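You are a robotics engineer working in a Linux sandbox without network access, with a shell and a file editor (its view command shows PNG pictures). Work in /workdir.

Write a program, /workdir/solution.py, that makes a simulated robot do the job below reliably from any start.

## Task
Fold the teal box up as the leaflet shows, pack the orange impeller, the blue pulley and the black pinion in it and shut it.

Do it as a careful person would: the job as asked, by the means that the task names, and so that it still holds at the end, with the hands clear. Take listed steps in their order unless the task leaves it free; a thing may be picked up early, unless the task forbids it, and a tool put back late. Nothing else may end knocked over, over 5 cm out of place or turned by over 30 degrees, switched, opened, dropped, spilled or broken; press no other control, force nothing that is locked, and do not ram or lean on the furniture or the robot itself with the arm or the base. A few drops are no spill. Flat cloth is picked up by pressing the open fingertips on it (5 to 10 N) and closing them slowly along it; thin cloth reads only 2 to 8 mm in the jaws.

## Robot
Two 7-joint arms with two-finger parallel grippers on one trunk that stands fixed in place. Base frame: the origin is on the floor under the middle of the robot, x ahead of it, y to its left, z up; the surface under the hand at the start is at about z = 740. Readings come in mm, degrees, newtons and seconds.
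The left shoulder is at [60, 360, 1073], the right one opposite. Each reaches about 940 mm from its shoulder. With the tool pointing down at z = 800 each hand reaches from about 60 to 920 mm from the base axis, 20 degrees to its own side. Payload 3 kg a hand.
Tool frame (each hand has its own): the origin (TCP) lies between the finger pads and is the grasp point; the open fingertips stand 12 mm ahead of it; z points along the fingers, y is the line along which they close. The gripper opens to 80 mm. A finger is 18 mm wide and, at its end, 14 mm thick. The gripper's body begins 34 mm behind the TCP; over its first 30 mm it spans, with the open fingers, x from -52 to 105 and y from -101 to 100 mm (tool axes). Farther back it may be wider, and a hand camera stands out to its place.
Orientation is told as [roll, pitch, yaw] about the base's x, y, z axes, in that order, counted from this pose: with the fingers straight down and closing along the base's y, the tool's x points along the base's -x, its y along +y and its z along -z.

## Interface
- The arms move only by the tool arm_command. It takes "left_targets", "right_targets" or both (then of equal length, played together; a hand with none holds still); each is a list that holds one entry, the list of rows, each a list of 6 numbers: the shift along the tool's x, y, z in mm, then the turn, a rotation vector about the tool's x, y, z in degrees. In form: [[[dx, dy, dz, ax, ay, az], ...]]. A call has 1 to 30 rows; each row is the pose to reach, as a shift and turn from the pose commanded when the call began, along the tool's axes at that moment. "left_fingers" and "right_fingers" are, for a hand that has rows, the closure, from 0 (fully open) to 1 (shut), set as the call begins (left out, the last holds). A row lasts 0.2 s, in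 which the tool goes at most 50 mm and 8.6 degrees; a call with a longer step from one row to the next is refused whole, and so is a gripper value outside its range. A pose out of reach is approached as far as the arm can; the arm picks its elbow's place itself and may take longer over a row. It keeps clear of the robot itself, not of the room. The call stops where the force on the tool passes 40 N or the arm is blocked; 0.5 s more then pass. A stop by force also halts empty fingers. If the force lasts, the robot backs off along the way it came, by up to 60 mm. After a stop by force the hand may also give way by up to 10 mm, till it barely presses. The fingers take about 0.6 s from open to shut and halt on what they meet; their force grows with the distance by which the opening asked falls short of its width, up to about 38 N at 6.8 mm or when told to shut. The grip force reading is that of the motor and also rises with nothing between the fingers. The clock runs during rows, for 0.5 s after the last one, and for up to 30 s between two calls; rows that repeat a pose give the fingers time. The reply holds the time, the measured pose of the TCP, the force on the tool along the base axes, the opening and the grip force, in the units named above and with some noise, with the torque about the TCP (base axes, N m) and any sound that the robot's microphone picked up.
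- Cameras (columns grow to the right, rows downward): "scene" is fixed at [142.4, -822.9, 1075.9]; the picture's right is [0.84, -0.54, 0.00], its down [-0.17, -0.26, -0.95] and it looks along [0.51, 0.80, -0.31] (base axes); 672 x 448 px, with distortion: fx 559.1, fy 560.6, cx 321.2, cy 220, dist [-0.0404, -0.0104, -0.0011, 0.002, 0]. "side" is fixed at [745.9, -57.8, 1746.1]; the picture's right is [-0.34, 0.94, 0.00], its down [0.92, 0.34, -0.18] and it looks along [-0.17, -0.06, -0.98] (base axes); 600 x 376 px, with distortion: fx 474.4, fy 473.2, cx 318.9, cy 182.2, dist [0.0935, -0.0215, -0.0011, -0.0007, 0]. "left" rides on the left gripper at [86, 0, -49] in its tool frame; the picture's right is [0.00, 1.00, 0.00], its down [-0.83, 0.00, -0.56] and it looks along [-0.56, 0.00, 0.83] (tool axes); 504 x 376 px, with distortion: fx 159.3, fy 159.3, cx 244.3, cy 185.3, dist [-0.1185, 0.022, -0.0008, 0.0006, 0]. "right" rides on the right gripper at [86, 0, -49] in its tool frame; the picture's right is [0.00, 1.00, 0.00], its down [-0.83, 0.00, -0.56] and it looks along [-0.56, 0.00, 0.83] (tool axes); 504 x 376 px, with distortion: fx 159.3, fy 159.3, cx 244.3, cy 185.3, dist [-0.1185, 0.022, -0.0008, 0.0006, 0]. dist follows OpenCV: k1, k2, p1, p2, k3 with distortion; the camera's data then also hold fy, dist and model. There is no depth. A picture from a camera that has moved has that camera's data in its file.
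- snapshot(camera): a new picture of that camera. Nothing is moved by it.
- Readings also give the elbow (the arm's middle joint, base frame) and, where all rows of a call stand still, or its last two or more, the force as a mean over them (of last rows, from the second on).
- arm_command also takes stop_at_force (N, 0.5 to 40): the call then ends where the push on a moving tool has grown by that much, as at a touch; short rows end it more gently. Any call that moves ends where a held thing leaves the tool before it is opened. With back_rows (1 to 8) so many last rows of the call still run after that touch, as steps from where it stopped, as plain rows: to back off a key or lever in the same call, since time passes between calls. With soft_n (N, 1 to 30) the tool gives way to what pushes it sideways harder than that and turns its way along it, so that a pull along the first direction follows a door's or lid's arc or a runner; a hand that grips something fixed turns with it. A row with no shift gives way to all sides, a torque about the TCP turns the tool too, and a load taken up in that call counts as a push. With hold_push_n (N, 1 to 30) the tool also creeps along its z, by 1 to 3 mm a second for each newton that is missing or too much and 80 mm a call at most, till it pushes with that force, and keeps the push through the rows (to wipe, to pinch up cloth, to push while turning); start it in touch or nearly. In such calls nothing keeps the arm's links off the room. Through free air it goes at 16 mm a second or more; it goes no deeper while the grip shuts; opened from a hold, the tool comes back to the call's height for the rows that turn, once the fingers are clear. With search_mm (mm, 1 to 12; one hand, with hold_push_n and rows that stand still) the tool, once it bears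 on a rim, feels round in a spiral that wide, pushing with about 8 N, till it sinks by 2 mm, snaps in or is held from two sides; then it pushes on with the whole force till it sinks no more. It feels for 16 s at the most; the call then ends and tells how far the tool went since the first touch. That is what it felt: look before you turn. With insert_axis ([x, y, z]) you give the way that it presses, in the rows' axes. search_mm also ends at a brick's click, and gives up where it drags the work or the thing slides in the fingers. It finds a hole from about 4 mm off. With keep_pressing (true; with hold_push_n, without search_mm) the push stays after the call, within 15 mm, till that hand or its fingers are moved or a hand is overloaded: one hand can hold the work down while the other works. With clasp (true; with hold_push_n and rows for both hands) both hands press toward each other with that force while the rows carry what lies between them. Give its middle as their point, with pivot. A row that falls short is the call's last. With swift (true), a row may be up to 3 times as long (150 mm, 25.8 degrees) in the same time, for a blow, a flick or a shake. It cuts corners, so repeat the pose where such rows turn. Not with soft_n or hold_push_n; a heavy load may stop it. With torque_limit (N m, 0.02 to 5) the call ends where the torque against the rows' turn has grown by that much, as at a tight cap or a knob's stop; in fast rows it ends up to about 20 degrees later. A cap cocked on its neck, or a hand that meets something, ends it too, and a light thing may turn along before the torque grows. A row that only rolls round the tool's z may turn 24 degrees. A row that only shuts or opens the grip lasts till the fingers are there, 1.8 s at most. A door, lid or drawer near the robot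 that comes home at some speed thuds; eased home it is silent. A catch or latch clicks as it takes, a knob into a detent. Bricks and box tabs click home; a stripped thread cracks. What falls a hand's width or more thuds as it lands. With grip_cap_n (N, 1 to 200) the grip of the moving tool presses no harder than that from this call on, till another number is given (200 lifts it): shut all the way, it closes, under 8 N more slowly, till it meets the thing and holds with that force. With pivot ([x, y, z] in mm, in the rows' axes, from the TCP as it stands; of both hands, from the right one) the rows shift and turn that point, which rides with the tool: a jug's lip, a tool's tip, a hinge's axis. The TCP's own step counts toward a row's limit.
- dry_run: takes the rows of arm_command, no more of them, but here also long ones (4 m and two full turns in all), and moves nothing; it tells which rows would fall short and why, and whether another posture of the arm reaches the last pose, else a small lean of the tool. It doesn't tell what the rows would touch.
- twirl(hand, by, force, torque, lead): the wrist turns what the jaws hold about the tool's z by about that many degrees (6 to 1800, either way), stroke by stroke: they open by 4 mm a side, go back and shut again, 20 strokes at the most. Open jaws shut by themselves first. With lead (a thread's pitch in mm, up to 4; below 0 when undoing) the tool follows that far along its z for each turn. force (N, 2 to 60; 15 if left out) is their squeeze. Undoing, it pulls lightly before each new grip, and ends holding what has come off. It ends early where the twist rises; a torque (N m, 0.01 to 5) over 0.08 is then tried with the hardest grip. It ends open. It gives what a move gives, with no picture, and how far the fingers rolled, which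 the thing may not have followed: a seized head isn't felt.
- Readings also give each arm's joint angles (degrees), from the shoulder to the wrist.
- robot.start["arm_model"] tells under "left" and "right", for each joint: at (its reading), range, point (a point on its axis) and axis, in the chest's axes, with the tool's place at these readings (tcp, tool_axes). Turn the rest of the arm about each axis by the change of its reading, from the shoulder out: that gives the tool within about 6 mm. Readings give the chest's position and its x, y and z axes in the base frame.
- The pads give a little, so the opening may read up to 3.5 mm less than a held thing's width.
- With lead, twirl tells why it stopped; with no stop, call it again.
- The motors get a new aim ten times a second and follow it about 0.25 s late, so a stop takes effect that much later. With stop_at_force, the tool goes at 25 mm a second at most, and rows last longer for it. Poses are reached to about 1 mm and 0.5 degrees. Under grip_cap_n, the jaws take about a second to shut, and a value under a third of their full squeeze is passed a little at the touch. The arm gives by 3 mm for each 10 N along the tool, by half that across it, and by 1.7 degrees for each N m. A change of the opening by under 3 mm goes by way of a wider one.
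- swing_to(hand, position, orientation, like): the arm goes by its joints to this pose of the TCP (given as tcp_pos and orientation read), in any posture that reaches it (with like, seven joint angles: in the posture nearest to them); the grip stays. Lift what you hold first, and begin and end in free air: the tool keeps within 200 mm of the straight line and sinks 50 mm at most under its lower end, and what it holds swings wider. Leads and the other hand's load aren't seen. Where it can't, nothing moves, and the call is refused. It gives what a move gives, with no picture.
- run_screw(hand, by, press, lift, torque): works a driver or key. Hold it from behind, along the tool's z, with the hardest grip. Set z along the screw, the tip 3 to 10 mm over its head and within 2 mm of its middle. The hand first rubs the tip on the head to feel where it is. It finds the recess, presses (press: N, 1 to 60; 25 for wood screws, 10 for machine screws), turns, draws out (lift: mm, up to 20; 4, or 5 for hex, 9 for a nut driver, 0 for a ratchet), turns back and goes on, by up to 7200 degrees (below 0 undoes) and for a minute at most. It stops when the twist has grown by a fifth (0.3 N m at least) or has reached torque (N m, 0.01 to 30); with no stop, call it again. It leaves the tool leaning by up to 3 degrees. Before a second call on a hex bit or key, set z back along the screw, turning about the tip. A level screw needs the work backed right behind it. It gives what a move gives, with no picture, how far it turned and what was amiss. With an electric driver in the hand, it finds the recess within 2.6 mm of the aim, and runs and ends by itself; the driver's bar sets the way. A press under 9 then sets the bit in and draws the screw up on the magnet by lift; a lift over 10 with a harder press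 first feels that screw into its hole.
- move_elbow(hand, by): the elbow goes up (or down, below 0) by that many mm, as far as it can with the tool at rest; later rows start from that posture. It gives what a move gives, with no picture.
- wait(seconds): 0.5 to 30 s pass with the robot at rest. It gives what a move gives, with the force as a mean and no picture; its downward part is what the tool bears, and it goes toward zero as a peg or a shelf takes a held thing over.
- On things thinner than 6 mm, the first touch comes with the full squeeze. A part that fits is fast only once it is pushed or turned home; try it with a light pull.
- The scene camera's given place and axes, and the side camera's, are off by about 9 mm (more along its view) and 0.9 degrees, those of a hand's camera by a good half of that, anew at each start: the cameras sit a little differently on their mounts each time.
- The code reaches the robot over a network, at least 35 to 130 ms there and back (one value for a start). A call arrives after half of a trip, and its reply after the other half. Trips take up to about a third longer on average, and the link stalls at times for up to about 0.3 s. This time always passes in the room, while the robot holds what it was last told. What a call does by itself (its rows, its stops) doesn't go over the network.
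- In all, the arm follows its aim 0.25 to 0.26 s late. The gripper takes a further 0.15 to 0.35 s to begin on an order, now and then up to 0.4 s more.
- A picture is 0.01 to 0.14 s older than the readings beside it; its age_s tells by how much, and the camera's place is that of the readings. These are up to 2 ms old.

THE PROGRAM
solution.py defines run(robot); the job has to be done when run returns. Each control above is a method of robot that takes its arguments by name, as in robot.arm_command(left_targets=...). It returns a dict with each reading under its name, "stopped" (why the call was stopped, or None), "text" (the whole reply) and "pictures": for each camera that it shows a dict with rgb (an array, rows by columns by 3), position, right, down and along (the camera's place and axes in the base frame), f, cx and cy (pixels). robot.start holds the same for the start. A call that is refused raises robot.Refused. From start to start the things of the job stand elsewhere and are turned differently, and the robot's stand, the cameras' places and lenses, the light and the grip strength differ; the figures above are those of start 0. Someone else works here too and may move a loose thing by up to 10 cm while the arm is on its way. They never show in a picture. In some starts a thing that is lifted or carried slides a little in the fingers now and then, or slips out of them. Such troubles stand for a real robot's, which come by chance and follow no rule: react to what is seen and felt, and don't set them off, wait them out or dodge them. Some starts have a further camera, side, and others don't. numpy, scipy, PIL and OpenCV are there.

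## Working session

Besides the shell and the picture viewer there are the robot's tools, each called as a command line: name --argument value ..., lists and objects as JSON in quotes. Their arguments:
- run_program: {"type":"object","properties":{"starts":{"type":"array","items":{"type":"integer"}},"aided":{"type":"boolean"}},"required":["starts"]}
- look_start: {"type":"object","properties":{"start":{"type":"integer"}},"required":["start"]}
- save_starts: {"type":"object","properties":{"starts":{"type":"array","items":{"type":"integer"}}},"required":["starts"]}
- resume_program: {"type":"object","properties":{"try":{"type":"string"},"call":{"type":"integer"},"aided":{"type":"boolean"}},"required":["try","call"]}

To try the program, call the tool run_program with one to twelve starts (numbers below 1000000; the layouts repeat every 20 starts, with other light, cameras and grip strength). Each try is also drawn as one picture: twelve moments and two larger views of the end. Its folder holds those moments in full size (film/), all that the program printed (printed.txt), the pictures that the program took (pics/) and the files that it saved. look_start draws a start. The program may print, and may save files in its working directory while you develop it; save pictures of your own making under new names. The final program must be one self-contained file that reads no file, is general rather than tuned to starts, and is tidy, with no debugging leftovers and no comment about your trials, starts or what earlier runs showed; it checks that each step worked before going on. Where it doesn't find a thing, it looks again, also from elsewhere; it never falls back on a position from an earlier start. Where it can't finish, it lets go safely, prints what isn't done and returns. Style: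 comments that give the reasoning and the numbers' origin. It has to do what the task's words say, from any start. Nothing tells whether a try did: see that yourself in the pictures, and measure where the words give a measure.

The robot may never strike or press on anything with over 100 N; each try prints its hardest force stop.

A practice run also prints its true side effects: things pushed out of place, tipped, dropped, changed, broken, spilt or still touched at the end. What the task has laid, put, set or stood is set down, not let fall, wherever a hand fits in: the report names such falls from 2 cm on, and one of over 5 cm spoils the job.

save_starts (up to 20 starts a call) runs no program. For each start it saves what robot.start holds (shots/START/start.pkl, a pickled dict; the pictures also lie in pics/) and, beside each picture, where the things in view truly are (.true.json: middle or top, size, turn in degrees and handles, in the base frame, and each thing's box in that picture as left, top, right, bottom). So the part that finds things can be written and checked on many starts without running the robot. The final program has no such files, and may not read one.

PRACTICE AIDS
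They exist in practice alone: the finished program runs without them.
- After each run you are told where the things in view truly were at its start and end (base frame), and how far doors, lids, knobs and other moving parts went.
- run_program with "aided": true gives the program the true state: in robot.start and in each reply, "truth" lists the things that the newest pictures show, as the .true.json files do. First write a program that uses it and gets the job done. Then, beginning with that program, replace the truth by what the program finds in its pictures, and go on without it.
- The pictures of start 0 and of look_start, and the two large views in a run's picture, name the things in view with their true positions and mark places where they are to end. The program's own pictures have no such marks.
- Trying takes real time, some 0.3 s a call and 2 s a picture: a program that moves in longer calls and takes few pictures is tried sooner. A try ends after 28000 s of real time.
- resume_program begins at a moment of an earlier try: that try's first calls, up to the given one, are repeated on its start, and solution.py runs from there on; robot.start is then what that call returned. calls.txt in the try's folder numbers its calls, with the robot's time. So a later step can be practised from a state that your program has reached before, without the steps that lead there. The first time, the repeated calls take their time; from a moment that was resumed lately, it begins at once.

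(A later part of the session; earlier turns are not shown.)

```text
truly, parts that move: teal box back wall turns from 90 (shut) to 0 (open) degrees: -0.1 at the start, -0.2 to 90.6 on the way, 90.5 at the end; teal box left back ear turns from 90 (shut) to 0 (open) degrees: -0 at the start, -25.4 to 172 on the way, 90.8 at the end; teal box left side turns from 90 (shut) to 0 (open) degrees: -0 at the start, -0 to 146 on the way, 89.5 at the end; teal box lid turns from 90 (shut) to 0 (open) degrees: 0.1 at the start, -1.1 to 91.8 on the way, 91.8 at the end; teal box left lid wing turns from 90 (shut) to 0 (open) degrees: 0 at the start, 0 to 90.9 on the way, 87.9 at the end; teal box right back ear turns from 90 (shut) to 0 (open) degrees: -0 at the start, -40.2 to 172 on the way, 92.9 at the end; teal box right side turns from 90 (shut) to 0 (open) degrees: -0 at the start, -0 to 150.6 on the way, 89.6 at the end; teal box right lid wing turns from 90 (shut) to 0 (open) degrees: 0 at the start, 0 to 172 on the way, 92.6 at the end
Trying to fold a side: the impeller isn't in the hand
Trying to pack the impeller: the impeller isn't in the hand
The box is packed and shut.

start 203: the program ran to its end; ended at 913 s after 583 calls; force stops 1, the hardest at 40 N; side effects: none; picture: runs/076_start203/film.png
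truly, at the start (base frame, mm): teal box middle [523.0, -204.0, 742.0], turned -179.0 degrees; orange impeller middle [431.0, 131.0, 752.0], turned -169.0 degrees; teal box inside top [523.0, -205.0, 743.0], turned -179.0 degrees; blue pulley middle [500.0, 218.0, 753.0], turned 123.0 degrees; black pinion middle [605.0, 73.0, 753.0], turned -93.0 degrees; teal box inner wall middle [520.0, -34.0, 742.0], turned to 0.0 degrees (shut 90.0, open 0.0); teal box wall top middle [520.0, -63.0, 742.0], turned to 0.0 degrees (shut 90.0, open 0.0); teal box right side middle [416.0, -206.0, 742.0], turned to -0.0 degrees (shut 90.0, open 0.0); teal box back wall middle [525.0, -316.0, 742.0], turned to -0.1 degrees (shut 90.0, open 0.0); teal box right back ear middle [418.0, -317.0, 742.0], turned to -0.0 degrees (shut 90.0, open 0.0); teal box front wall middle [521.0, -92.0, 742.0], turned to 0.0 degrees (shut 90.0, open 0.0); teal box right front ear middle [414.0, -93.0, 742.0], turned to 0.0 degrees (shut 90.0, open 0.0); teal box left side middle [630.0, -202.0, 742.0], turned to -0.0 degrees (shut 90.0, open 0.0); teal box left front ear middle [628.0, -90.0, 742.0], turned to 0.0 degrees (shut 90.0, open 0.0); teal box left back ear middle [632.0, -314.0, 742.0], turned to -0.0 degrees (shut 90.0, open 0.0); teal box lid middle [527.0, -423.0, 741.0], turned to 0.1 degrees (shut 90.0, open 0.0)
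truly, at the end (base frame, mm): teal box middle [519.0, -50.0, 741.0], turned -179.0 degrees; orange impeller middle [549.0, -62.0, 755.0], turned -177.0 degrees; teal box inside top [519.0, -51.0, 743.0], turned -179.0 degrees; blue pulley middle [518.0, -16.0, 756.0], turned 35.0 degrees; black pinion middle [486.0, -67.0, 756.0], turned -17.0 degrees; teal box wall top middle [517.0, 34.0, 793.0], turned to 83.1 degrees (shut 90.0, open 0.0); teal box front wall middle [517.0, 37.0, 767.0], turned to 89.5 degrees (shut 90.0, open 0.0); teal box inner wall middle [517.0, 30.0, 768.0], turned to 96.0 degrees (shut 90.0, open 0.0); teal box lid flap middle [517.0, 27.0, 765.0], turned to 88.6 degrees (shut 90.0, open 0.0); teal box left front ear middle [570.0, 35.0, 767.0], turned to 89.6 degrees (shut 90.0, open 0.0); teal box right front ear middle [465.0, 33.0, 767.0], turned to 89.6 degrees (shut 90.0, open 0.0); teal box back wall middle [521.0, -136.0, 767.0], turned to 90.6 degrees (shut 90.0, open 0.0); teal box lid middle [519.0, -54.0, 789.0], turned to 91.8 degrees (shut 90.0, open 0.0); teal box left back ear middle [574.0, -130.0, 767.0], turned to 92.9 degrees (shut 90.0, open 0.0); teal box left lid wing middle [597.0, -50.0, 769.0], turned to 87.9 degrees (shut 90.0, open 0.0); teal box left side middle [601.0, -48.0, 767.0], turned to 89.6 degrees (shut 90.0, open 0.0)
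truly, parts that move: teal box inner wall turns from 90 (shut) to 0 (open) degrees: 0 at the start, 0 to 107.9 on the way, 96 at the end; teal box wall top turns from 90 (shut) to 0 (open) degrees: 0 at the start, 0 to 96.1 on the way, 83.1 at the end; teal box right side turns from 90 (shut) to 0 (open) degrees: -0 at the start, -0 to 149.7 on the way, 89.5 at the end; teal box back wall turns from 90 (shut) to 0 (open) degrees: -0.1 at the start, -0.3 to 90.6 on the way, 90.6 at the end; teal box right back ear turns from 90 (shut) to 0 (open) degrees: -0 at the start, -36.7 to 172 on the way, 92.3 at the end; teal box front wall turns from 90 (shut) to 0 (open) degrees: 0 at the start, 0 to 90.6 on the way, 89.5 at the end; teal box right front ear turns from 90 (shut) to 0 (open) degrees: 0 at the start, -36.8 to 149.6 on the way, 89.6 at the end; teal box left side turns from 90 (shut) to 0 (open) degrees: -0 at the start, -0 to 146.3 on the way, 89.6 at the end
Trying to pack the impeller: the impeller isn't in the hand
The box is packed and shut.

start 204: the program ran to its end; ended at 927 s after 582 calls; force stops 0; side effects: none; picture: runs/076_start204/film.png
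truly, at the start (base frame, mm): teal box middle [462.0, -231.0, 741.0], turned 164.0 degrees; orange impeller middle [560.0, 32.0, 752.0], turned -116.0 degrees; teal box inside top [462.0, -233.0, 743.0], turned 164.0 degrees; blue pulley middle [421.0, 93.0, 753.0], turned -171.0 degrees; black pinion middle [497.0, 112.0, 753.0], turned -96.0 degrees; teal box left back ear middle [535.0, -368.0, 741.0], turned to 0.0 degrees (shut 90.0, open 0.0); teal box back wall middle [431.0, -339.0, 741.0], turned to -0.0 degrees (shut 90.0, open 0.0); teal box left side middle [565.0, -260.0, 741.0], turned to -0.0 degrees (shut 90.0, open 0.0); teal box inner wall middle [508.0, -68.0, 741.0], turned to -0.0 degrees (shut 90.0, open 0.0); teal box left lid wing middle [495.0, -472.0, 741.0], turned to 0.0 degrees (shut 90.0, open 0.0); teal box lid middle [402.0, -442.0, 741.0], turned to -0.0 degrees (shut 90.0, open 0.0); teal box wall top middle [501.0, -95.0, 741.0], turned to -0.0 degrees (shut 90.0, open 0.0); teal box right back ear middle [329.0, -309.0, 741.0], turned to 0.0 degrees (shut 90.0, open 0.0); teal box front wall middle [493.0, -123.0, 741.0], turned to -0.0 degrees (shut 90.0, open 0.0); teal box left front ear middle [596.0, -152.0, 741.0], turned to -0.0 degrees (shut 90.0, open 0.0); teal box right side middle [359.0, -202.0, 741.0], turned to -0.0 degrees (shut 90.0, open 0.0)
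truly, at the end (base frame, mm): teal box middle [522.0, -47.0, 741.0], turned -179.0 degrees; orange impeller middle [556.0, -60.0, 755.0], turned -100.0 degrees; teal box inside top [522.0, -49.0, 743.0], turned -179.0 degrees; blue pulley middle [519.0, -13.0, 756.0], turned 115.0 degrees; black pinion middle [490.0, -62.0, 756.0], turned -95.0 degrees; teal box wall top middle [521.0, 36.0, 793.0], turned to 81.5 degrees (shut 90.0, open 0.0); teal box front wall middle [521.0, 40.0, 767.0], turned to 89.5 degrees (shut 90.0, open 0.0); teal box inner wall middle [521.0, 32.0, 768.0], turned to 97.6 degrees (shut 90.0, open 0.0); teal box left front ear middle [573.0, 37.0, 767.0], turned to 89.6 degrees (shut 90.0, open 0.0); teal box lid flap middle [521.0, 29.0, 765.0], turned to 88.5 degrees (shut 90.0, open 0.0); teal box right front ear middle [469.0, 35.0, 767.0], turned to 89.6 degrees (shut 90.0, open 0.0); teal box back wall middle [524.0, -134.0, 767.0], turned to 90.5 degrees (shut 90.0, open 0.0); teal box lid middle [522.0, -52.0, 789.0], turned to 91.8 degrees (shut 90.0, open 0.0); teal box right back ear middle [471.0, -130.0, 767.0], turned to 92.6 degrees (shut 90.0, open 0.0); teal box left back ear middle [577.0, -129.0, 767.0], turned to 91.4 degrees (shut 90.0, open 0.0); teal box left lid wing middle [600.0, -48.0, 769.0], turned to 87.9 degrees (shut 90.0, open 0.0)
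truly, parts that move: teal box left back ear turns from 90 (shut) to 0 (open) degrees: 0 at the start, -24 to 172 on the way, 91.4 at the end; teal box back wall turns from 90 (shut) to 0 (open) degrees: -0 at the start, -0.5 to 90.6 on the way, 90.5 at the end; teal box left side turns from 90 (shut) to 0 (open) degrees: -0 at the start, -0 to 145.6 on the way, 89.5 at the end; teal box inner wall turns from 90 (shut) to 0 (open) degrees: -0 at the start, -0 to 109.3 on the way, 97.6 at the end; teal box left lid wing turns from 90 (shut) to 0 (open) degrees: 0 at the start, 0 to 93.1 on the way, 87.9 at the end; teal box lid turns from 90 (shut) to 0 (open) degrees: -0 at the start, -1.1 to 91.8 on the way, 91.8 at the end; teal box wall top turns from 90 (shut) to 0 (open) degrees: -0 at the start, -0 to 95.2 on the way, 81.5 at the end; teal box right back ear turns from 90 (shut) to 0 (open) degrees: 0 at the start, -36.7 to 172 on the way, 92.6 at the end
The box is packed and shut.

start 205: the program ran to its end; ended at 873 s after 555 calls; force stops 0; side effects: order pulley was dropped, not set down; blue pulley was let fall 5 cm into its place; picture: runs/076_start205/film.png
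truly, at the start (base frame, mm): teal box middle [517.0, -173.0, 741.0], turned 178.0 degrees; orange impeller middle [746.0, 88.0, 752.0], turned -34.0 degrees; teal box inside top [517.0, -175.0, 743.0], turned 178.0 degrees; blue pulley middle [518.0, 101.0, 753.0], turned -56.0 degrees; black pinion middle [649.0, 82.0, 753.0], turned 37.0 degrees; teal box back wall middle [512.0, -285.0, 741.0], turned to -0.0 degrees (shut 90.0, open 0.0); teal box right back ear middle [406.0, -280.0, 741.0], turned to 0.0 degrees (shut 90.0, open 0.0); teal box lid middle [508.0, -392.0, 741.0], turned to 0.0 degrees (shut 90.0, open 0.0); teal box right lid wing middle [411.0, -391.0, 741.0], turned to 0.0 degrees (shut 90.0, open 0.0); teal box left back ear middle [619.0, -289.0, 741.0], turned to 0.0 degrees (shut 90.0, open 0.0); teal box right side middle [410.0, -169.0, 741.0], turned to -0.0 degrees (shut 90.0, open 0.0); teal box left lid wing middle [605.0, -399.0, 741.0], turned to 0.0 degrees (shut 90.0, open 0.0); teal box left side middle [624.0, -177.0, 741.0], turned to -0.0 degrees (shut 90.0, open 0.0); teal box lid flap middle [504.0, -494.0, 741.0], turned to 0.0 degrees (shut 90.0, open 0.0); teal box front wall middle [521.0, -61.0, 741.0], turned to -0.0 degrees (shut 90.0, open 0.0); teal box right front ear middle [414.0, -56.0, 741.0], turned to -0.0 degrees (shut 90.0, open 0.0)
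truly, at the end (base frame, mm): teal box middle [520.0, -45.0, 741.0], turned -179.0 degrees; orange impeller middle [554.0, -60.0, 755.0], turned -32.0 degrees; teal box inside top [520.0, -47.0, 743.0], turned -179.0 degrees; blue pulley middle [517.0, -20.0, 756.0], turned -138.0 degrees; black pinion middle [487.0, -63.0, 756.0], turned 52.0 degrees; teal box wall top middle [518.0, 38.0, 793.0], turned to 80.6 degrees (shut 90.0, open 0.0); teal box front wall middle [518.0, 41.0, 767.0], turned to 89.5 degrees (shut 90.0, open 0.0); teal box inner wall middle [518.0, 34.0, 768.0], turned to 98.4 degrees (shut 90.0, open 0.0); teal box lid flap middle [518.0, 31.0, 766.0], turned to 88.9 degrees (shut 90.0, open 0.0); teal box left front ear middle [570.0, 39.0, 767.0], turned to 89.6 degrees (shut 90.0, open 0.0); teal box right front ear middle [466.0, 37.0, 767.0], turned to 89.6 degrees (shut 90.0, open 0.0); teal box back wall middle [521.0, -132.0, 767.0], turned to 90.5 degrees (shut 90.0, open 0.0); teal box lid middle [520.0, -50.0, 790.0], turned to 91.4 degrees (shut 90.0, open 0.0); teal box right back ear middle [468.0, -128.0, 767.0], turned to 93.0 degrees (shut 90.0, open 0.0); teal box left back ear middle [574.0, -127.0, 767.0], turned to 91.6 degrees (shut 90.0, open 0.0); teal box left lid wing middle [597.0, -46.0, 770.0], turned to 87.9 degrees (shut 90.0, open 0.0)
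truly, parts that move: teal box back wall turns from 90 (shut) to 0 (open) degrees: -0 at the start, -0.9 to 90.6 on the way, 90.5 at the end; teal box right back ear turns from 90 (shut) to 0 (open) degrees: 0 at the start, -29.5 to 172 on the way, 93 at the end; teal box lid turns from 90 (shut) to 0 (open) degrees: 0 at the start, -1.5 to 91.4 on the way, 91.4 at the end; teal box right lid wing turns from 90 (shut) to 0 (open) degrees: 0 at the start, 0 to 172 on the way, 92.1 at the end; teal box left back ear turns from 90 (shut) to 0 (open) degrees: 0 at the start, -26.1 to 172 on the way, 91.6 at the end; teal box right side turns from 90 (shut) to 0 (open) degrees: -0 at the start, -0 to 147.7 on the way, 89.5 at the end; teal box left lid wing turns from 90 (shut) to 0 (open) degrees: 0 at the start, 0 to 91.6 on the way, 87.9 at the end; teal box left side turns from 90 (shut) to 0 (open) degrees: -0 at the start, -0 to 146.3 on the way, 89.5 at the end
The box is packed and shut.

start 206: the program ran to its end; ended at 859 s after 551 calls; force stops 0; side effects: none; picture: runs/076_start206/film.png
truly, at the start (base frame, mm): teal box middle [634.0, -141.0, 741.0], turned 146.0 degrees; orange impeller middle [729.0, 137.0, 752.0], turned 121.0 degrees; teal box inside top [634.0, -143.0, 743.0], turned 146.0 degrees; blue pulley middle [420.0, 29.0, 753.0], turned -98.0 degrees; black pinion middle [489.0, 184.0, 753.0], turned -101.0 degrees; teal box back wall middle [572.0, -235.0, 741.0], turned to -0.0 degrees (shut 90.0, open 0.0); teal box left back ear middle [661.0, -294.0, 741.0], turned to 0.0 degrees (shut 90.0, open 0.0); teal box left side middle [723.0, -201.0, 741.0], turned to -0.0 degrees (shut 90.0, open 0.0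); teal box right front ear middle [608.0, 12.0, 741.0], turned to -0.0 degrees (shut 90.0, open 0.0); teal box lid middle [512.0, -323.0, 741.0], turned to 0.0 degrees (shut 90.0, open 0.0); teal box left lid wing middle [591.0, -380.0, 741.0], turned to 0.0 degrees (shut 90.0, open 0.0); teal box right back ear middle [483.0, -175.0, 741.0], turned to 0.0 degrees (shut 90.0, open 0.0); teal box right side middle [545.0, -82.0, 741.0], turned to -0.0 degrees (shut 90.0, open 0.0); teal box right lid wing middle [430.0, -272.0, 741.0], turned to 0.0 degrees (shut 90.0, open 0.0); teal box front wall middle [697.0, -48.0, 741.0], turned to -0.0 degrees (shut 90.0, open 0.0); teal box left front ear middle [786.0, -108.0, 741.0], turned to -0.0 degrees (shut 90.0, open 0.0)
truly, at the end (base frame, mm): teal box middle [520.0, -50.0, 741.0], turned 177.0 degrees; orange impeller middle [552.0, -66.0, 755.0], turned 118.0 degrees; teal box inside top [520.0, -52.0, 743.0], turned 177.0 degrees; blue pulley middle [524.0, -12.0, 756.0], turned 169.0 degrees; black pinion middle [485.0, -64.0, 756.0], turned -45.0 degrees; teal box wall top middle [524.0, 34.0, 793.0], turned to 81.3 degrees (shut 90.0, open 0.0); teal box front wall middle [524.0, 37.0, 767.0], turned to 89.5 degrees (shut 90.0, open 0.0); teal box inner wall middle [523.0, 30.0, 768.0], turned to 97.8 degrees (shut 90.0, open 0.0); teal box right front ear middle [471.0, 36.0, 767.0], turned to 89.6 degrees (shut 90.0, open 0.0); teal box lid flap middle [523.0, 27.0, 766.0], turned to 88.9 degrees (shut 90.0, open 0.0); teal box left front ear middle [576.0, 31.0, 767.0], turned to 89.6 degrees (shut 90.0, open 0.0); teal box back wall middle [516.0, -136.0, 767.0], turned to 90.6 degrees (shut 90.0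, open 0.0); teal box lid middle [520.0, -54.0, 790.0], turned to 91.4 degrees (shut 90.0, open 0.0); teal box left back ear middle [569.0, -134.0, 767.0], turned to 93.5 degrees (shut 90.0, open 0.0); teal box right back ear middle [463.0, -129.0, 767.0], turned to 92.4 degrees (shut 90.0, open 0.0); teal box right lid wing middle [443.0, -48.0, 770.0], turned to 92.1 degrees (shut 90.0, open 0.0)
truly, parts that move: teal box back wall turns from 90 (shut) to 0 (open) degrees: -0 at the start, -0.5 to 90.6 on the way, 90.6 at the end; teal box left back ear turns from 90 (shut) to 0 (open) degrees: 0 at the start, -33.4 to 172 on the way, 93.5 at the end; teal box left side turns from 90 (shut) to 0 (open) degrees: -0 at the start, -0 to 148.7 on the way, 89.5 at the end; teal box right front ear turns from 90 (shut) to 0 (open) degrees: -0 at the start, -38.5 to 150.7 on the way, 89.6 at the end; teal box lid turns from 90 (shut) to 0 (open) degrees: 0 at the start, -1 to 91.4 on the way, 91.4 at the end; teal box left lid wing turns from 90 (shut) to 0 (open) degrees: 0 at the start, 0 to 91.5 on the way, 87.9 at the end; teal box right back ear turns from 90 (shut) to 0 (open) degrees: 0 at the start, -38.4 to 172.1 on the way, 92.4 at the end; teal box right side turns from 90 (shut) to 0 (open) degrees: -0 at the start, -0 to 150 on the way, 89.5 at the end
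Trying to pack the pinion: the pinion isn't in the hand
The box is packed and shut.

start 207: the program ran to its end; ended at 883 s after 550 calls; force stops 0; side effects: none; picture: runs/076_start207/film.png
truly, at the start (base frame, mm): teal box middle [562.0, -63.0, 742.0], turned 176.0 degrees; orange impeller middle [437.0, 135.0, 752.0], turned 78.0 degrees; teal box inside top [562.0, -65.0, 743.0], turned 176.0 degrees; blue pulley middle [511.0, 227.0, 753.0], turned 36.0 degrees; black pinion middle [713.0, 214.0, 753.0], turned 7.0 degrees; teal box back wall middle [555.0, -175.0, 742.0], turned to -0.1 degrees (shut 90.0, open 0.0); teal box left side middle [669.0, -70.0, 742.0], turned to -0.0 degrees (shut 90.0, open 0.0); teal box left back ear middle [662.0, -181.0, 742.0], turned to -0.0 degrees (shut 90.0, open 0.0); teal box right side middle [455.0, -56.0, 742.0], turned to -0.0 degrees (shut 90.0, open 0.0); teal box right back ear middle [448.0, -168.0, 742.0], turned to -0.0 degrees (shut 90.0, open 0.0); teal box front wall middle [569.0, 49.0, 742.0], turned to 0.0 degrees (shut 90.0, open 0.0); teal box lid middle [548.0, -282.0, 741.0], turned to 0.1 degrees (shut 90.0, open 0.0); teal box left front ear middle [676.0, 42.0, 742.0], turned to 0.0 degrees (shut 90.0, open 0.0); teal box left lid wing middle [645.0, -291.0, 741.0], turned to 0.0 degrees (shut 90.0, open 0.0); teal box wall top middle [571.0, 78.0, 742.0], turned to 0.0 degrees (shut 90.0, open 0.0); box leaflet middle [848.0, -197.0, 873.0], turned -82.0 degrees
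truly, at the end (base frame, mm): teal box middle [523.0, -46.0, 741.0], turned -179.0 degrees; orange impeller middle [554.0, -62.0, 755.0], turned 79.0 degrees; teal box inside top [523.0, -47.0, 743.0], turned -179.0 degrees; blue pulley middle [521.0, -12.0, 756.0], turned -53.0 degrees; black pinion middle [489.0, -61.0, 756.0], turned 8.0 degrees; teal box wall top middle [521.0, 38.0, 793.0], turned to 83.7 degrees (shut 90.0, open 0.0); teal box front wall middle [521.0, 41.0, 767.0], turned to 89.5 degrees (shut 90.0, open 0.0); teal box inner wall middle [521.0, 34.0, 768.0], turned to 95.5 degrees (shut 90.0, open 0.0); teal box lid flap middle [521.0, 31.0, 765.0], turned to 88.6 degrees (shut 90.0, open 0.0); teal box left front ear middle [574.0, 39.0, 767.0], turned to 89.6 degrees (shut 90.0, open 0.0); teal box right front ear middle [469.0, 37.0, 767.0], turned to 89.6 degrees (shut 90.0, open 0.0); teal box back wall middle [524.0, -132.0, 767.0], turned to 90.5 degrees (shut 90.0, open 0.0); teal box lid middle [523.0, -50.0, 789.0], turned to 91.8 degrees (shut 90.0, open 0.0); teal box right back ear middle [471.0, -129.0, 767.0], turned to 92.0 degrees (shut 90.0, open 0.0); teal box left back ear middle [577.0, -126.0, 767.0], turned to 93.4 degrees (shut 90.0, open 0.0); teal box left lid wing middle [600.0, -46.0, 769.0], turned to 87.9 degrees (shut 90.0, open 0.0)
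truly, parts that move: teal box back wall turns from 90 (shut) to 0 (open) degrees: -0.1 at the start, -0.3 to 90.6 on the way, 90.5 at the end; teal box left side turns from 90 (shut) to 0 (open) degrees: -0 at the start, -0 to 146 on the way, 89.6 at the end; teal box left back ear turns from 90 (shut) to 0 (open) degrees: -0 at the start, -25.3 to 172.1 on the way, 93.4 at the end; teal box right side turns from 90 (shut) to 0 (open) degrees: -0 at the start, -0 to 150.1 on the way, 89.5 at the end; teal box right back ear turns from 90 (shut) to 0 (open) degrees: -0 at the start, -38.1 to 172.1 on the way, 92 at the end; teal box front wall turns from 90 (shut) to 0 (open) degrees: 0 at the start, 0 to 90.7 on the way, 89.5 at the end; teal box lid turns from 90 (shut) to 0 (open) degrees: 0.1 at the start, -1 to 91.8 on the way, 91.8 at the end; teal box left front ear turns from 90 (shut) to 0 (open) degrees: 0 at the start, -25.3 to 151.3 on the way, 89.6 at the end
The box is packed and shut.

start 208: the program ran to its end; ended at 896 s after 563 calls; force stops 0; side effects: none; picture: runs/076_start208/film.png
truly, at the start (base frame, mm): teal box middle [505.0, -224.0, 742.0], turned -169.0 degrees; orange impeller middle [418.0, 25.0, 752.0], turned -133.0 degrees; teal box inside top [505.0, -225.0, 743.0], turned -169.0 degrees; blue pulley middle [581.0, 70.0, 753.0], turned -46.0 degrees; black pinion middle [684.0, -7.0, 753.0], turned 130.0 degrees; teal box lid middle [548.0, -438.0, 741.0], turned to 0.1 degrees (shut 90.0, open 0.0); teal box back wall middle [527.0, -334.0, 742.0], turned to -0.1 degrees (shut 90.0, open 0.0); teal box left lid wing middle [644.0, -423.0, 741.0], turned to 0.0 degrees (shut 90.0, open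 0.0); teal box left back ear middle [632.0, -312.0, 742.0], turned to -0.0 degrees (shut 90.0, open 0.0); teal box right lid wing middle [454.0, -461.0, 741.0], turned to 0.0 degrees (shut 90.0, open 0.0); teal box right back ear middle [422.0, -354.0, 742.0], turned to -0.0 degrees (shut 90.0, open 0.0); teal box lid flap middle [569.0, -539.0, 741.0], turned to -0.0 degrees (shut 90.0, open 0.0); teal box left side middle [610.0, -202.0, 742.0], turned to -0.0 degrees (shut 90.0, open 0.0); teal box right side middle [400.0, -245.0, 742.0], turned to -0.0 degrees (shut 90.0, open 0.0); box leaflet middle [857.0, -316.0, 873.0], turned -105.0 degrees; teal box front wall middle [483.0, -113.0, 742.0], turned to 0.0 degrees (shut 90.0, open 0.0)
truly, at the end (base frame, mm): teal box middle [518.0, -47.0, 741.0], turned -180.0 degrees; orange impeller middle [553.0, -60.0, 755.0], turned -118.0 degrees; teal box inside top [518.0, -48.0, 743.0], turned -180.0 degrees; blue pulley middle [518.0, -10.0, 756.0], turned -45.0 degrees; black pinion middle [485.0, -62.0, 756.0], turned 131.0 degrees; teal box wall top middle [518.0, 37.0, 793.0], turned to 80.6 degrees (shut 90.0, open 0.0); teal box front wall middle [518.0, 40.0, 767.0], turned to 89.5 degrees (shut 90.0, open 0.0); teal box inner wall middle [518.0, 33.0, 768.0], turned to 98.5 degrees (shut 90.0, open 0.0); teal box lid flap middle [518.0, 30.0, 765.0], turned to 88.6 degrees (shut 90.0, open 0.0); teal box left front ear middle [570.0, 37.0, 767.0], turned to 89.6 degrees (shut 90.0, open 0.0); teal box right front ear middle [466.0, 36.0, 767.0], turned to 89.6 degrees (shut 90.0, open 0.0); teal box back wall middle [519.0, -133.0, 767.0], turned to 90.6 degrees (shut 90.0, open 0.0); teal box lid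 middle [518.0, -51.0, 789.0], turned to 91.8 degrees (shut 90.0, open 0.0); teal box left back ear middle [572.0, -128.0, 767.0], turned to 93.0 degrees (shut 90.0, open 0.0); teal box left lid wing middle [596.0, -48.0, 769.0], turned to 87.9 degrees (shut 90.0, open 0.0); teal box right lid wing middle [442.0, -49.0, 769.0], turned to 92.0 degrees (shut 90.0, open 0.0)
truly, parts that move: teal box lid turns from 90 (shut) to 0 (open) degrees: 0.1 at the start, -1 to 91.8 on the way, 91.8 at the end; teal box back wall turns from 90 (shut) to 0 (open) degrees: -0.1 at the start, -0.5 to 90.6 on the way, 90.6 at the end; teal box left lid wing turns from 90 (shut) to 0 (open) degrees: 0 at the start, 0 to 91.4 on the way, 87.9 at the end; teal box left back ear turns from 90 (shut) to 0 (open) degrees: -0 at the start, -24.9 to 172 on the way, 93 at the end; teal box right lid wing turns from 90 (shut) to 0 (open) degrees: 0 at the start, 0 to 172 on the way, 92 at the end; teal box right back ear turns from 90 (shut) to 0 (open) degrees: -0 at the start, -32.3 to 172.1 on the way, 92.3 at the end; teal box lid flap turns from 90 (shut) to 0 (open) degrees: -0 at the start, -0 to 151.6 on the way, 88.6 at the end; teal box left side turns from 90 (shut) to 0 (open) degrees: -0 at the start, -0 to 145.8 on the way, 89.6 at the end
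The box is packed and shut.

start 209: the program ran to its end; ended at 832 s after 538 calls; force stops 0; side effects: none; picture: runs/076_start209/film.png
truly, at the start (base frame, mm): teal box middle [648.0, -223.0, 742.0], turned -176.0 degrees; orange impeller middle [558.0, 130.0, 752.0], turned -9.0 degrees; teal box inside top [648.0, -225.0, 743.0], turned -176.0 degrees; blue pulley middle [799.0, 151.0, 753.0], turned 85.0 degrees; black pinion middle [624.0, 35.0, 753.0], turned -134.0 degrees; teal box right side middle [541.0, -230.0, 742.0], turned to -0.0 degrees (shut 90.0, open 0.0); teal box right front ear middle [533.0, -118.0, 742.0], turned to 0.0 degrees (shut 90.0, open 0.0); teal box right back ear middle [548.0, -342.0, 742.0], turned to -0.0 degrees (shut 90.0, open 0.0); teal box front wall middle [640.0, -111.0, 742.0], turned to 0.0 degrees (shut 90.0, open 0.0); teal box wall top middle [638.0, -82.0, 742.0], turned to 0.0 degrees (shut 90.0, open 0.0); teal box back wall middle [655.0, -335.0, 742.0], turned to -0.1 degrees (shut 90.0, open 0.0); teal box inner wall middle [636.0, -54.0, 742.0], turned to 0.0 degrees (shut 90.0, open 0.0); teal box right lid wing middle [566.0, -452.0, 741.0], turned to 0.0 degrees (shut 90.0, open 0.0); teal box left side middle [755.0, -216.0, 742.0], turned to -0.0 degrees (shut 90.0, open 0.0); teal box left front ear middle [747.0, -104.0, 742.0], turned to 0.0 degrees (shut 90.0, open 0.0); teal box lid middle [662.0, -442.0, 741.0], turned to 0.1 degrees (shut 90.0, open 0.0)
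truly, at the end (base frame, mm): teal box middle [529.0, -47.0, 741.0], turned 178.0 degrees; orange impeller middle [560.0, -62.0, 755.0], turned -11.0 degrees; teal box inside top [529.0, -49.0, 743.0], turned 178.0 degrees; blue pulley middle [531.0, -10.0, 756.0], turned -8.0 degrees; black pinion middle [493.0, -59.0, 756.0], turned -122.0 degrees; teal box wall top middle [532.0, 36.0, 793.0], turned to 81.9 degrees (shut 90.0, open 0.0); teal box front wall middle [532.0, 40.0, 767.0], turned to 89.5 degrees (shut 90.0, open 0.0); teal box inner wall middle [532.0, 33.0, 768.0], turned to 97.2 degrees (shut 90.0, open 0.0); teal box lid flap middle [532.0, 29.0, 768.0], turned to 89.6 degrees (shut 90.0, open 0.0); teal box right front ear middle [480.0, 38.0, 767.0], turned to 89.6 degrees (shut 90.0, open 0.0); teal box left front ear middle [585.0, 34.0, 767.0], turned to 89.6 degrees (shut 90.0, open 0.0); teal box back wall middle [526.0, -133.0, 767.0], turned to 90.6 degrees (shut 90.0, open 0.0); teal box lid middle [529.0, -51.0, 791.0], turned to 90.7 degrees (shut 90.0, open 0.0); teal box left back ear middle [579.0, -131.0, 767.0], turned to 93.1 degrees (shut 90.0, open 0.0); teal box right lid wing middle [453.0, -46.0, 771.0], turned to 92.5 degrees (shut 90.0, open 0.0); teal box right side middle [447.0, -44.0, 767.0], turned to 89.4 degrees (shut 90.0, open 0.0)
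truly, parts that move: teal box right side turns from 90 (shut) to 0 (open) degrees: -0 at the start, -0 to 150.1 on the way, 89.4 at the end; teal box right front ear turns from 90 (shut) to 0 (open) degrees: 0 at the start, -38.9 to 149.9 on the way, 89.6 at the end; teal box right back ear turns from 90 (shut) to 0 (open) degrees: -0 at the start, -38.9 to 172 on the way, 92.8 at the end; teal box front wall turns from 90 (shut) to 0 (open) degrees: 0 at the start, -0.1 to 90.6 on the way, 89.5 at the end; teal box wall top turns from 90 (shut) to 0 (open) degrees: 0 at the start, 0 to 94 on the way, 81.9 at the end; teal box back wall turns from 90 (shut) to 0 (open) degrees: -0.1 at the start, -0.7 to 90.6 on the way, 90.6 at the end; teal box inner wall turns from 90 (shut) to 0 (open) degrees: 0 at the start, 0 to 109.6 on the way, 97.2 at the end; teal box right lid wing turns from 90 (shut) to 0 (open) degrees: 0 at the start, 0 to 172 on the way, 92.5 at the end
The box is packed and shut.

start 210: the program ran to its end; ended at 928 s after 565 calls; force stops 0; side effects: none; picture: runs/076_start210/film.png
truly, at the start (base frame, mm): teal box middle [590.0, -52.0, 741.0], turned -172.0 degrees; orange impeller middle [569.0, 101.0, 755.0], turned -179.0 degrees; teal box inside top [590.0, -54.0, 743.0], turned -172.0 degrees; blue pulley middle [584.0, 201.0, 753.0], turned 113.0 degrees; black pinion middle [769.0, 100.0, 753.0], turned -104.0 degrees; teal box inner wall middle [568.0, 116.0, 741.0], turned to 0.0 degrees (shut 90.0, open 0.0); teal box right back ear middle [499.0, -177.0, 741.0], turned to 0.0 degrees (shut 90.0, open 0.0); teal box back wall middle [605.0, -163.0, 741.0], turned to -0.0 degrees (shut 90.0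, open 0.0); teal box wall top middle [572.0, 88.0, 741.0], turned to 0.0 degrees (shut 90.0, open 0.0); teal box right lid wing middle [523.0, -285.0, 741.0], turned to 0.0 degrees (shut 90.0, open 0.0); teal box lid middle [619.0, -269.0, 741.0], turned to 0.0 degrees (shut 90.0, open 0.0); teal box front wall middle [575.0, 59.0, 741.0], turned to -0.0 degrees (shut 90.0, open 0.0); teal box right side middle [484.0, -66.0, 741.0], turned to 0.0 degrees (shut 90.0, open 0.0); teal box left front ear middle [681.0, 74.0, 741.0], turned to -0.0 degrees (shut 90.0, open 0.0); teal box left back ear middle [711.0, -149.0, 741.0], turned to 0.0 degrees (shut 90.0, open 0.0); teal box left lid wing middle [715.0, -260.0, 741.0], turned to 0.0 degrees (shut 90.0, open 0.0)
truly, at the end (base frame, mm): teal box middle [521.0, -48.0, 741.0], turned -179.0 degrees; orange impeller middle [553.0, -60.0, 755.0], turned -178.0 degrees; teal box inside top [521.0, -49.0, 743.0], turned -179.0 degrees; blue pulley middle [523.0, -8.0, 756.0], turned 23.0 degrees; black pinion middle [488.0, -62.0, 756.0], turned -103.0 degrees; teal box wall top middle [520.0, 36.0, 793.0], turned to 80.3 degrees (shut 90.0, open 0.0); teal box front wall middle [520.0, 39.0, 767.0], turned to 89.5 degrees (shut 90.0, open 0.0); teal box inner wall middle [520.0, 32.0, 768.0], turned to 98.7 degrees (shut 90.0, open 0.0); teal box lid flap middle [520.0, 29.0, 765.0], turned to 88.6 degrees (shut 90.0, open 0.0); teal box left front ear middle [572.0, 36.0, 767.0], turned to 89.6 degrees (shut 90.0, open 0.0); teal box right front ear middle [467.0, 35.0, 767.0], turned to 89.6 degrees (shut 90.0, open 0.0); teal box back wall middle [522.0, -134.0, 767.0], turned to 90.6 degrees (shut 90.0,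 open 0.0); teal box lid middle [521.0, -52.0, 789.0], turned to 91.7 degrees (shut 90.0, open 0.0); teal box right back ear middle [469.0, -130.0, 767.0], turned to 93.6 degrees (shut 90.0, open 0.0); teal box left back ear middle [575.0, -129.0, 767.0], turned to 93.3 degrees (shut 90.0, open 0.0); teal box right lid wing middle [445.0, -51.0, 769.0], turned to 92.6 degrees (shut 90.0, open 0.0)
truly, parts that move: teal box inner wall turns from 90 (shut) to 0 (open) degrees: 0 at the start, 0 to 110.1 on the way, 98.7 at the end; teal box right back ear turns from 90 (shut) to 0 (open) degrees: 0 at the start, -37.8 to 172 on the way, 93.6 at the end; teal box back wall turns from 90 (shut) to 0 (open) degrees: -0 at the start, -1 to 90.6 on the way, 90.6 at the end; teal box wall top turns from 90 (shut) to 0 (open) degrees: 0 at the start, 0 to 93.7 on the way, 80.3 at the end; teal box right lid wing turns from 90 (shut) to 0 (open) degrees: 0 at the start, 0 to 172 on the way, 92.6 at the end; teal box lid turns from 90 (shut) to 0 (open) degrees: 0 at the start, -1.6 to 91.7 on the way, 91.7 at the end; teal box front wall turns from 90 (shut) to 0 (open) degrees: -0 at the start, -0 to 91 on the way, 89.5 at the end; teal box right side turns from 90 (shut) to 0 (open) degrees: 0 at the start, 0 to 149.9 on the way, 89.6 at the end
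The box is packed and shut.

start 211: the program ran to its end; ended at 914 s after 569 calls; force stops 0; side effects: none; picture: runs/076_start211/film.png
truly, at the start (base frame, mm): teal box middle [594.0, -193.0, 742.0], turned -169.0 degrees; orange impeller middle [613.0, 176.0, 752.0], turned -46.0 degrees; teal box inside top [594.0, -195.0, 743.0], turned -169.0 degrees; blue pulley middle [684.0, 90.0, 753.0], turned 144.0 degrees; black pinion middle [520.0, 135.0, 753.0], turned 175.0 degrees; teal box right side middle [489.0, -214.0, 742.0], turned to -0.0 degrees (shut 90.0, open 0.0); teal box right back ear middle [511.0, -323.0, 742.0], turned to -0.0 degrees (shut 90.0, open 0.0); teal box back wall middle [616.0, -303.0, 742.0], turned to -0.1 degrees (shut 90.0, open 0.0); teal box right front ear middle [467.0, -103.0, 742.0], turned to 0.0 degrees (shut 90.0, open 0.0); teal box front wall middle [573.0, -83.0, 742.0], turned to 0.0 degrees (shut 90.0, open 0.0); teal box left side middle [699.0, -172.0, 742.0], turned to -0.0 degrees (shut 90.0, open 0.0); teal box inner wall middle [561.0, -27.0, 742.0], turned to 0.0 degrees (shut 90.0, open 0.0); teal box wall top middle [567.0, -54.0, 742.0], turned to 0.0 degrees (shut 90.0, open 0.0); teal box left back ear middle [721.0, -282.0, 742.0], turned to -0.0 degrees (shut 90.0, open 0.0); teal box right lid wing middle [542.0, -430.0, 741.0], turned to 0.0 degrees (shut 90.0, open 0.0); teal box lid middle [636.0, -408.0, 741.0], turned to 0.1 degrees (shut 90.0, open 0.0)
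truly, at the end (base frame, mm): teal box middle [520.0, -47.0, 741.0], turned 180.0 degrees; orange impeller middle [554.0, -61.0, 755.0], turned -46.0 degrees; teal box inside top [520.0, -49.0, 743.0], turned 180.0 degrees; blue pulley middle [520.0, -11.0, 756.0], turned 24.0 degrees; black pinion middle [488.0, -61.0, 756.0], turned -155.0 degrees; teal box wall top middle [520.0, 37.0, 793.0], turned to 81.9 degrees (shut 90.0, open 0.0); teal box front wall middle [520.0, 40.0, 767.0], turned to 89.5 degrees (shut 90.0, open 0.0); teal box inner wall middle [520.0, 33.0, 768.0], turned to 97.2 degrees (shut 90.0, open 0.0); teal box lid flap middle [520.0, 30.0, 765.0], turned to 88.5 degrees (shut 90.0, open 0.0); teal box right front ear middle [468.0, 37.0, 767.0], turned to 89.6 degrees (shut 90.0, open 0.0); teal box left front ear middle [573.0, 37.0, 767.0], turned to 89.6 degrees (shut 90.0, open 0.0); teal box back wall middle [520.0, -133.0, 767.0], turned to 90.5 degrees (shut 90.0, open 0.0); teal box lid middle [520.0, -51.0, 789.0], turned to 91.8 degrees (shut 90.0, open 0.0); teal box left back ear middle [573.0, -130.0, 767.0], turned to 90.7 degrees (shut 90.0, open 0.0); teal box right back ear middle [467.0, -129.0, 767.0], turned to 92.9 degrees (shut 90.0, open 0.0); teal box right lid wing middle [444.0, -49.0, 769.0], turned to 92.6 degrees (shut 90.0, open 0.0)
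truly, parts that move: teal box right side turns from 90 (shut) to 0 (open) degrees: -0 at the start, -0 to 150.9 on the way, 90.3 at the end; teal box right back ear turns from 90 (shut) to 0 (open) degrees: -0 at the start, -41.3 to 172 on the way, 92.9 at the end; teal box back wall turns from 90 (shut) to 0 (open) degrees: -0.1 at the start, -0.4 to 90.5 on the way, 90.5 at the end; teal box right front ear turns from 90 (shut) to 0 (open) degrees: 0 at the start, -41.4 to 152.3 on the way, 89.6 at the end; teal box front wall turns from 90 (shut) to 0 (open) degrees: 0 at the start, -0.1 to 90.6 on the way, 89.5 at the end; teal box left side turns from 90 (shut) to 0 (open) degrees: -0 at the start, -0 to 145.3 on the way, 89.5 at the end; teal box inner wall turns from 90 (shut) to 0 (open) degrees: 0 at the start, 0 to 108.7 on the way, 97.2 at the end; teal box wall top turns from 90 (shut) to 0 (open) degrees: 0 at the start, 0 to 97.6 on the way, 81.9 at the end
The box is packed and shut.
```

```bash
cd /workdir; ls; ls runs | tail -20; wc -l src/*.py solution.py; cat runs/076_start205/printed.txt | head -50; ls runs/076_start205 runs/076_start205/pics | head -120
```

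```text
dev
log.txt
pics
runs
shots
solution.py
src
start0
verbose.txt
072_start159
072_start160
072_start161
072_start162
072_start163
073_start154
074_start154
075_start154
076_start200
076_start201
076_start202
076_start203
076_start204
076_start205
076_start206
076_start207
076_start208
076_start209
076_start210
076_start211
   158 src/a_geo.py
   265 src/b_see.py
   212 src/c_arm.py
   206 src/d_work.py
   660 src/e_job.py
  1501 solution.py
  3002 total
The box is packed and shut.
runs/076_start205:
calls.txt
film
film.png
pics
printed.txt
solution.py

runs/076_start205/pics:
000_left.json
000_left.png
000_right.json
000_right.png
000_scene.json
000_scene.png
000_side.json
000_side.png
001_left.json
001_left.png
002_right.json
002_right.png
004_left.json
004_left.png
005_right.json
005_right.png
008_left.json
008_left.png
009_right.json
009_right.png
013_left.json
013_left.png
014_right.json
014_right.png
016_left.json
016_left.png
033_left.json
033_left.png
057_left.json
057_left.png
058_right.json
058_right.png
066_left.json
066_left.png
067_right.json
067_right.png
077_left.json
077_left.png
078_right.json
078_right.png
091_left.json
091_left.png
092_right.json
092_right.png
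095_left.json
095_left.png
096_right.json
096_right.png
101_left.json
101_left.png
102_right.json
102_right.png
106_left.json
106_left.png
107_right.json
107_right.png
113_left.json
113_left.png
114_right.json
114_right.png
124_left.json
124_left.png
125_right.json
125_right.png
132_left.json
132_left.png
133_right.json
133_right.png
142_left.json
142_left.png
143_right.json
143_right.png
157_left.json
157_left.png
158_right.json
158_right.png
160_left.json
160_left.png
161_right.json
161_right.png
169_left.json
169_left.png
170_right.json
170_right.png
174_left.json
174_left.png
175_right.json
175_right.png
189_left.json
189_left.png
190_right.json
190_right.png
192_left.json
192_left.png
193_right.json
193_right.png
202_left.json
202_left.png
203_right.json
203_right.png
207_left.json
207_left.png
208_right.json
208_right.png
222_left.json
222_left.png
223_right.json
223_right.png
225_left.json
225_left.png
226_right.json
```

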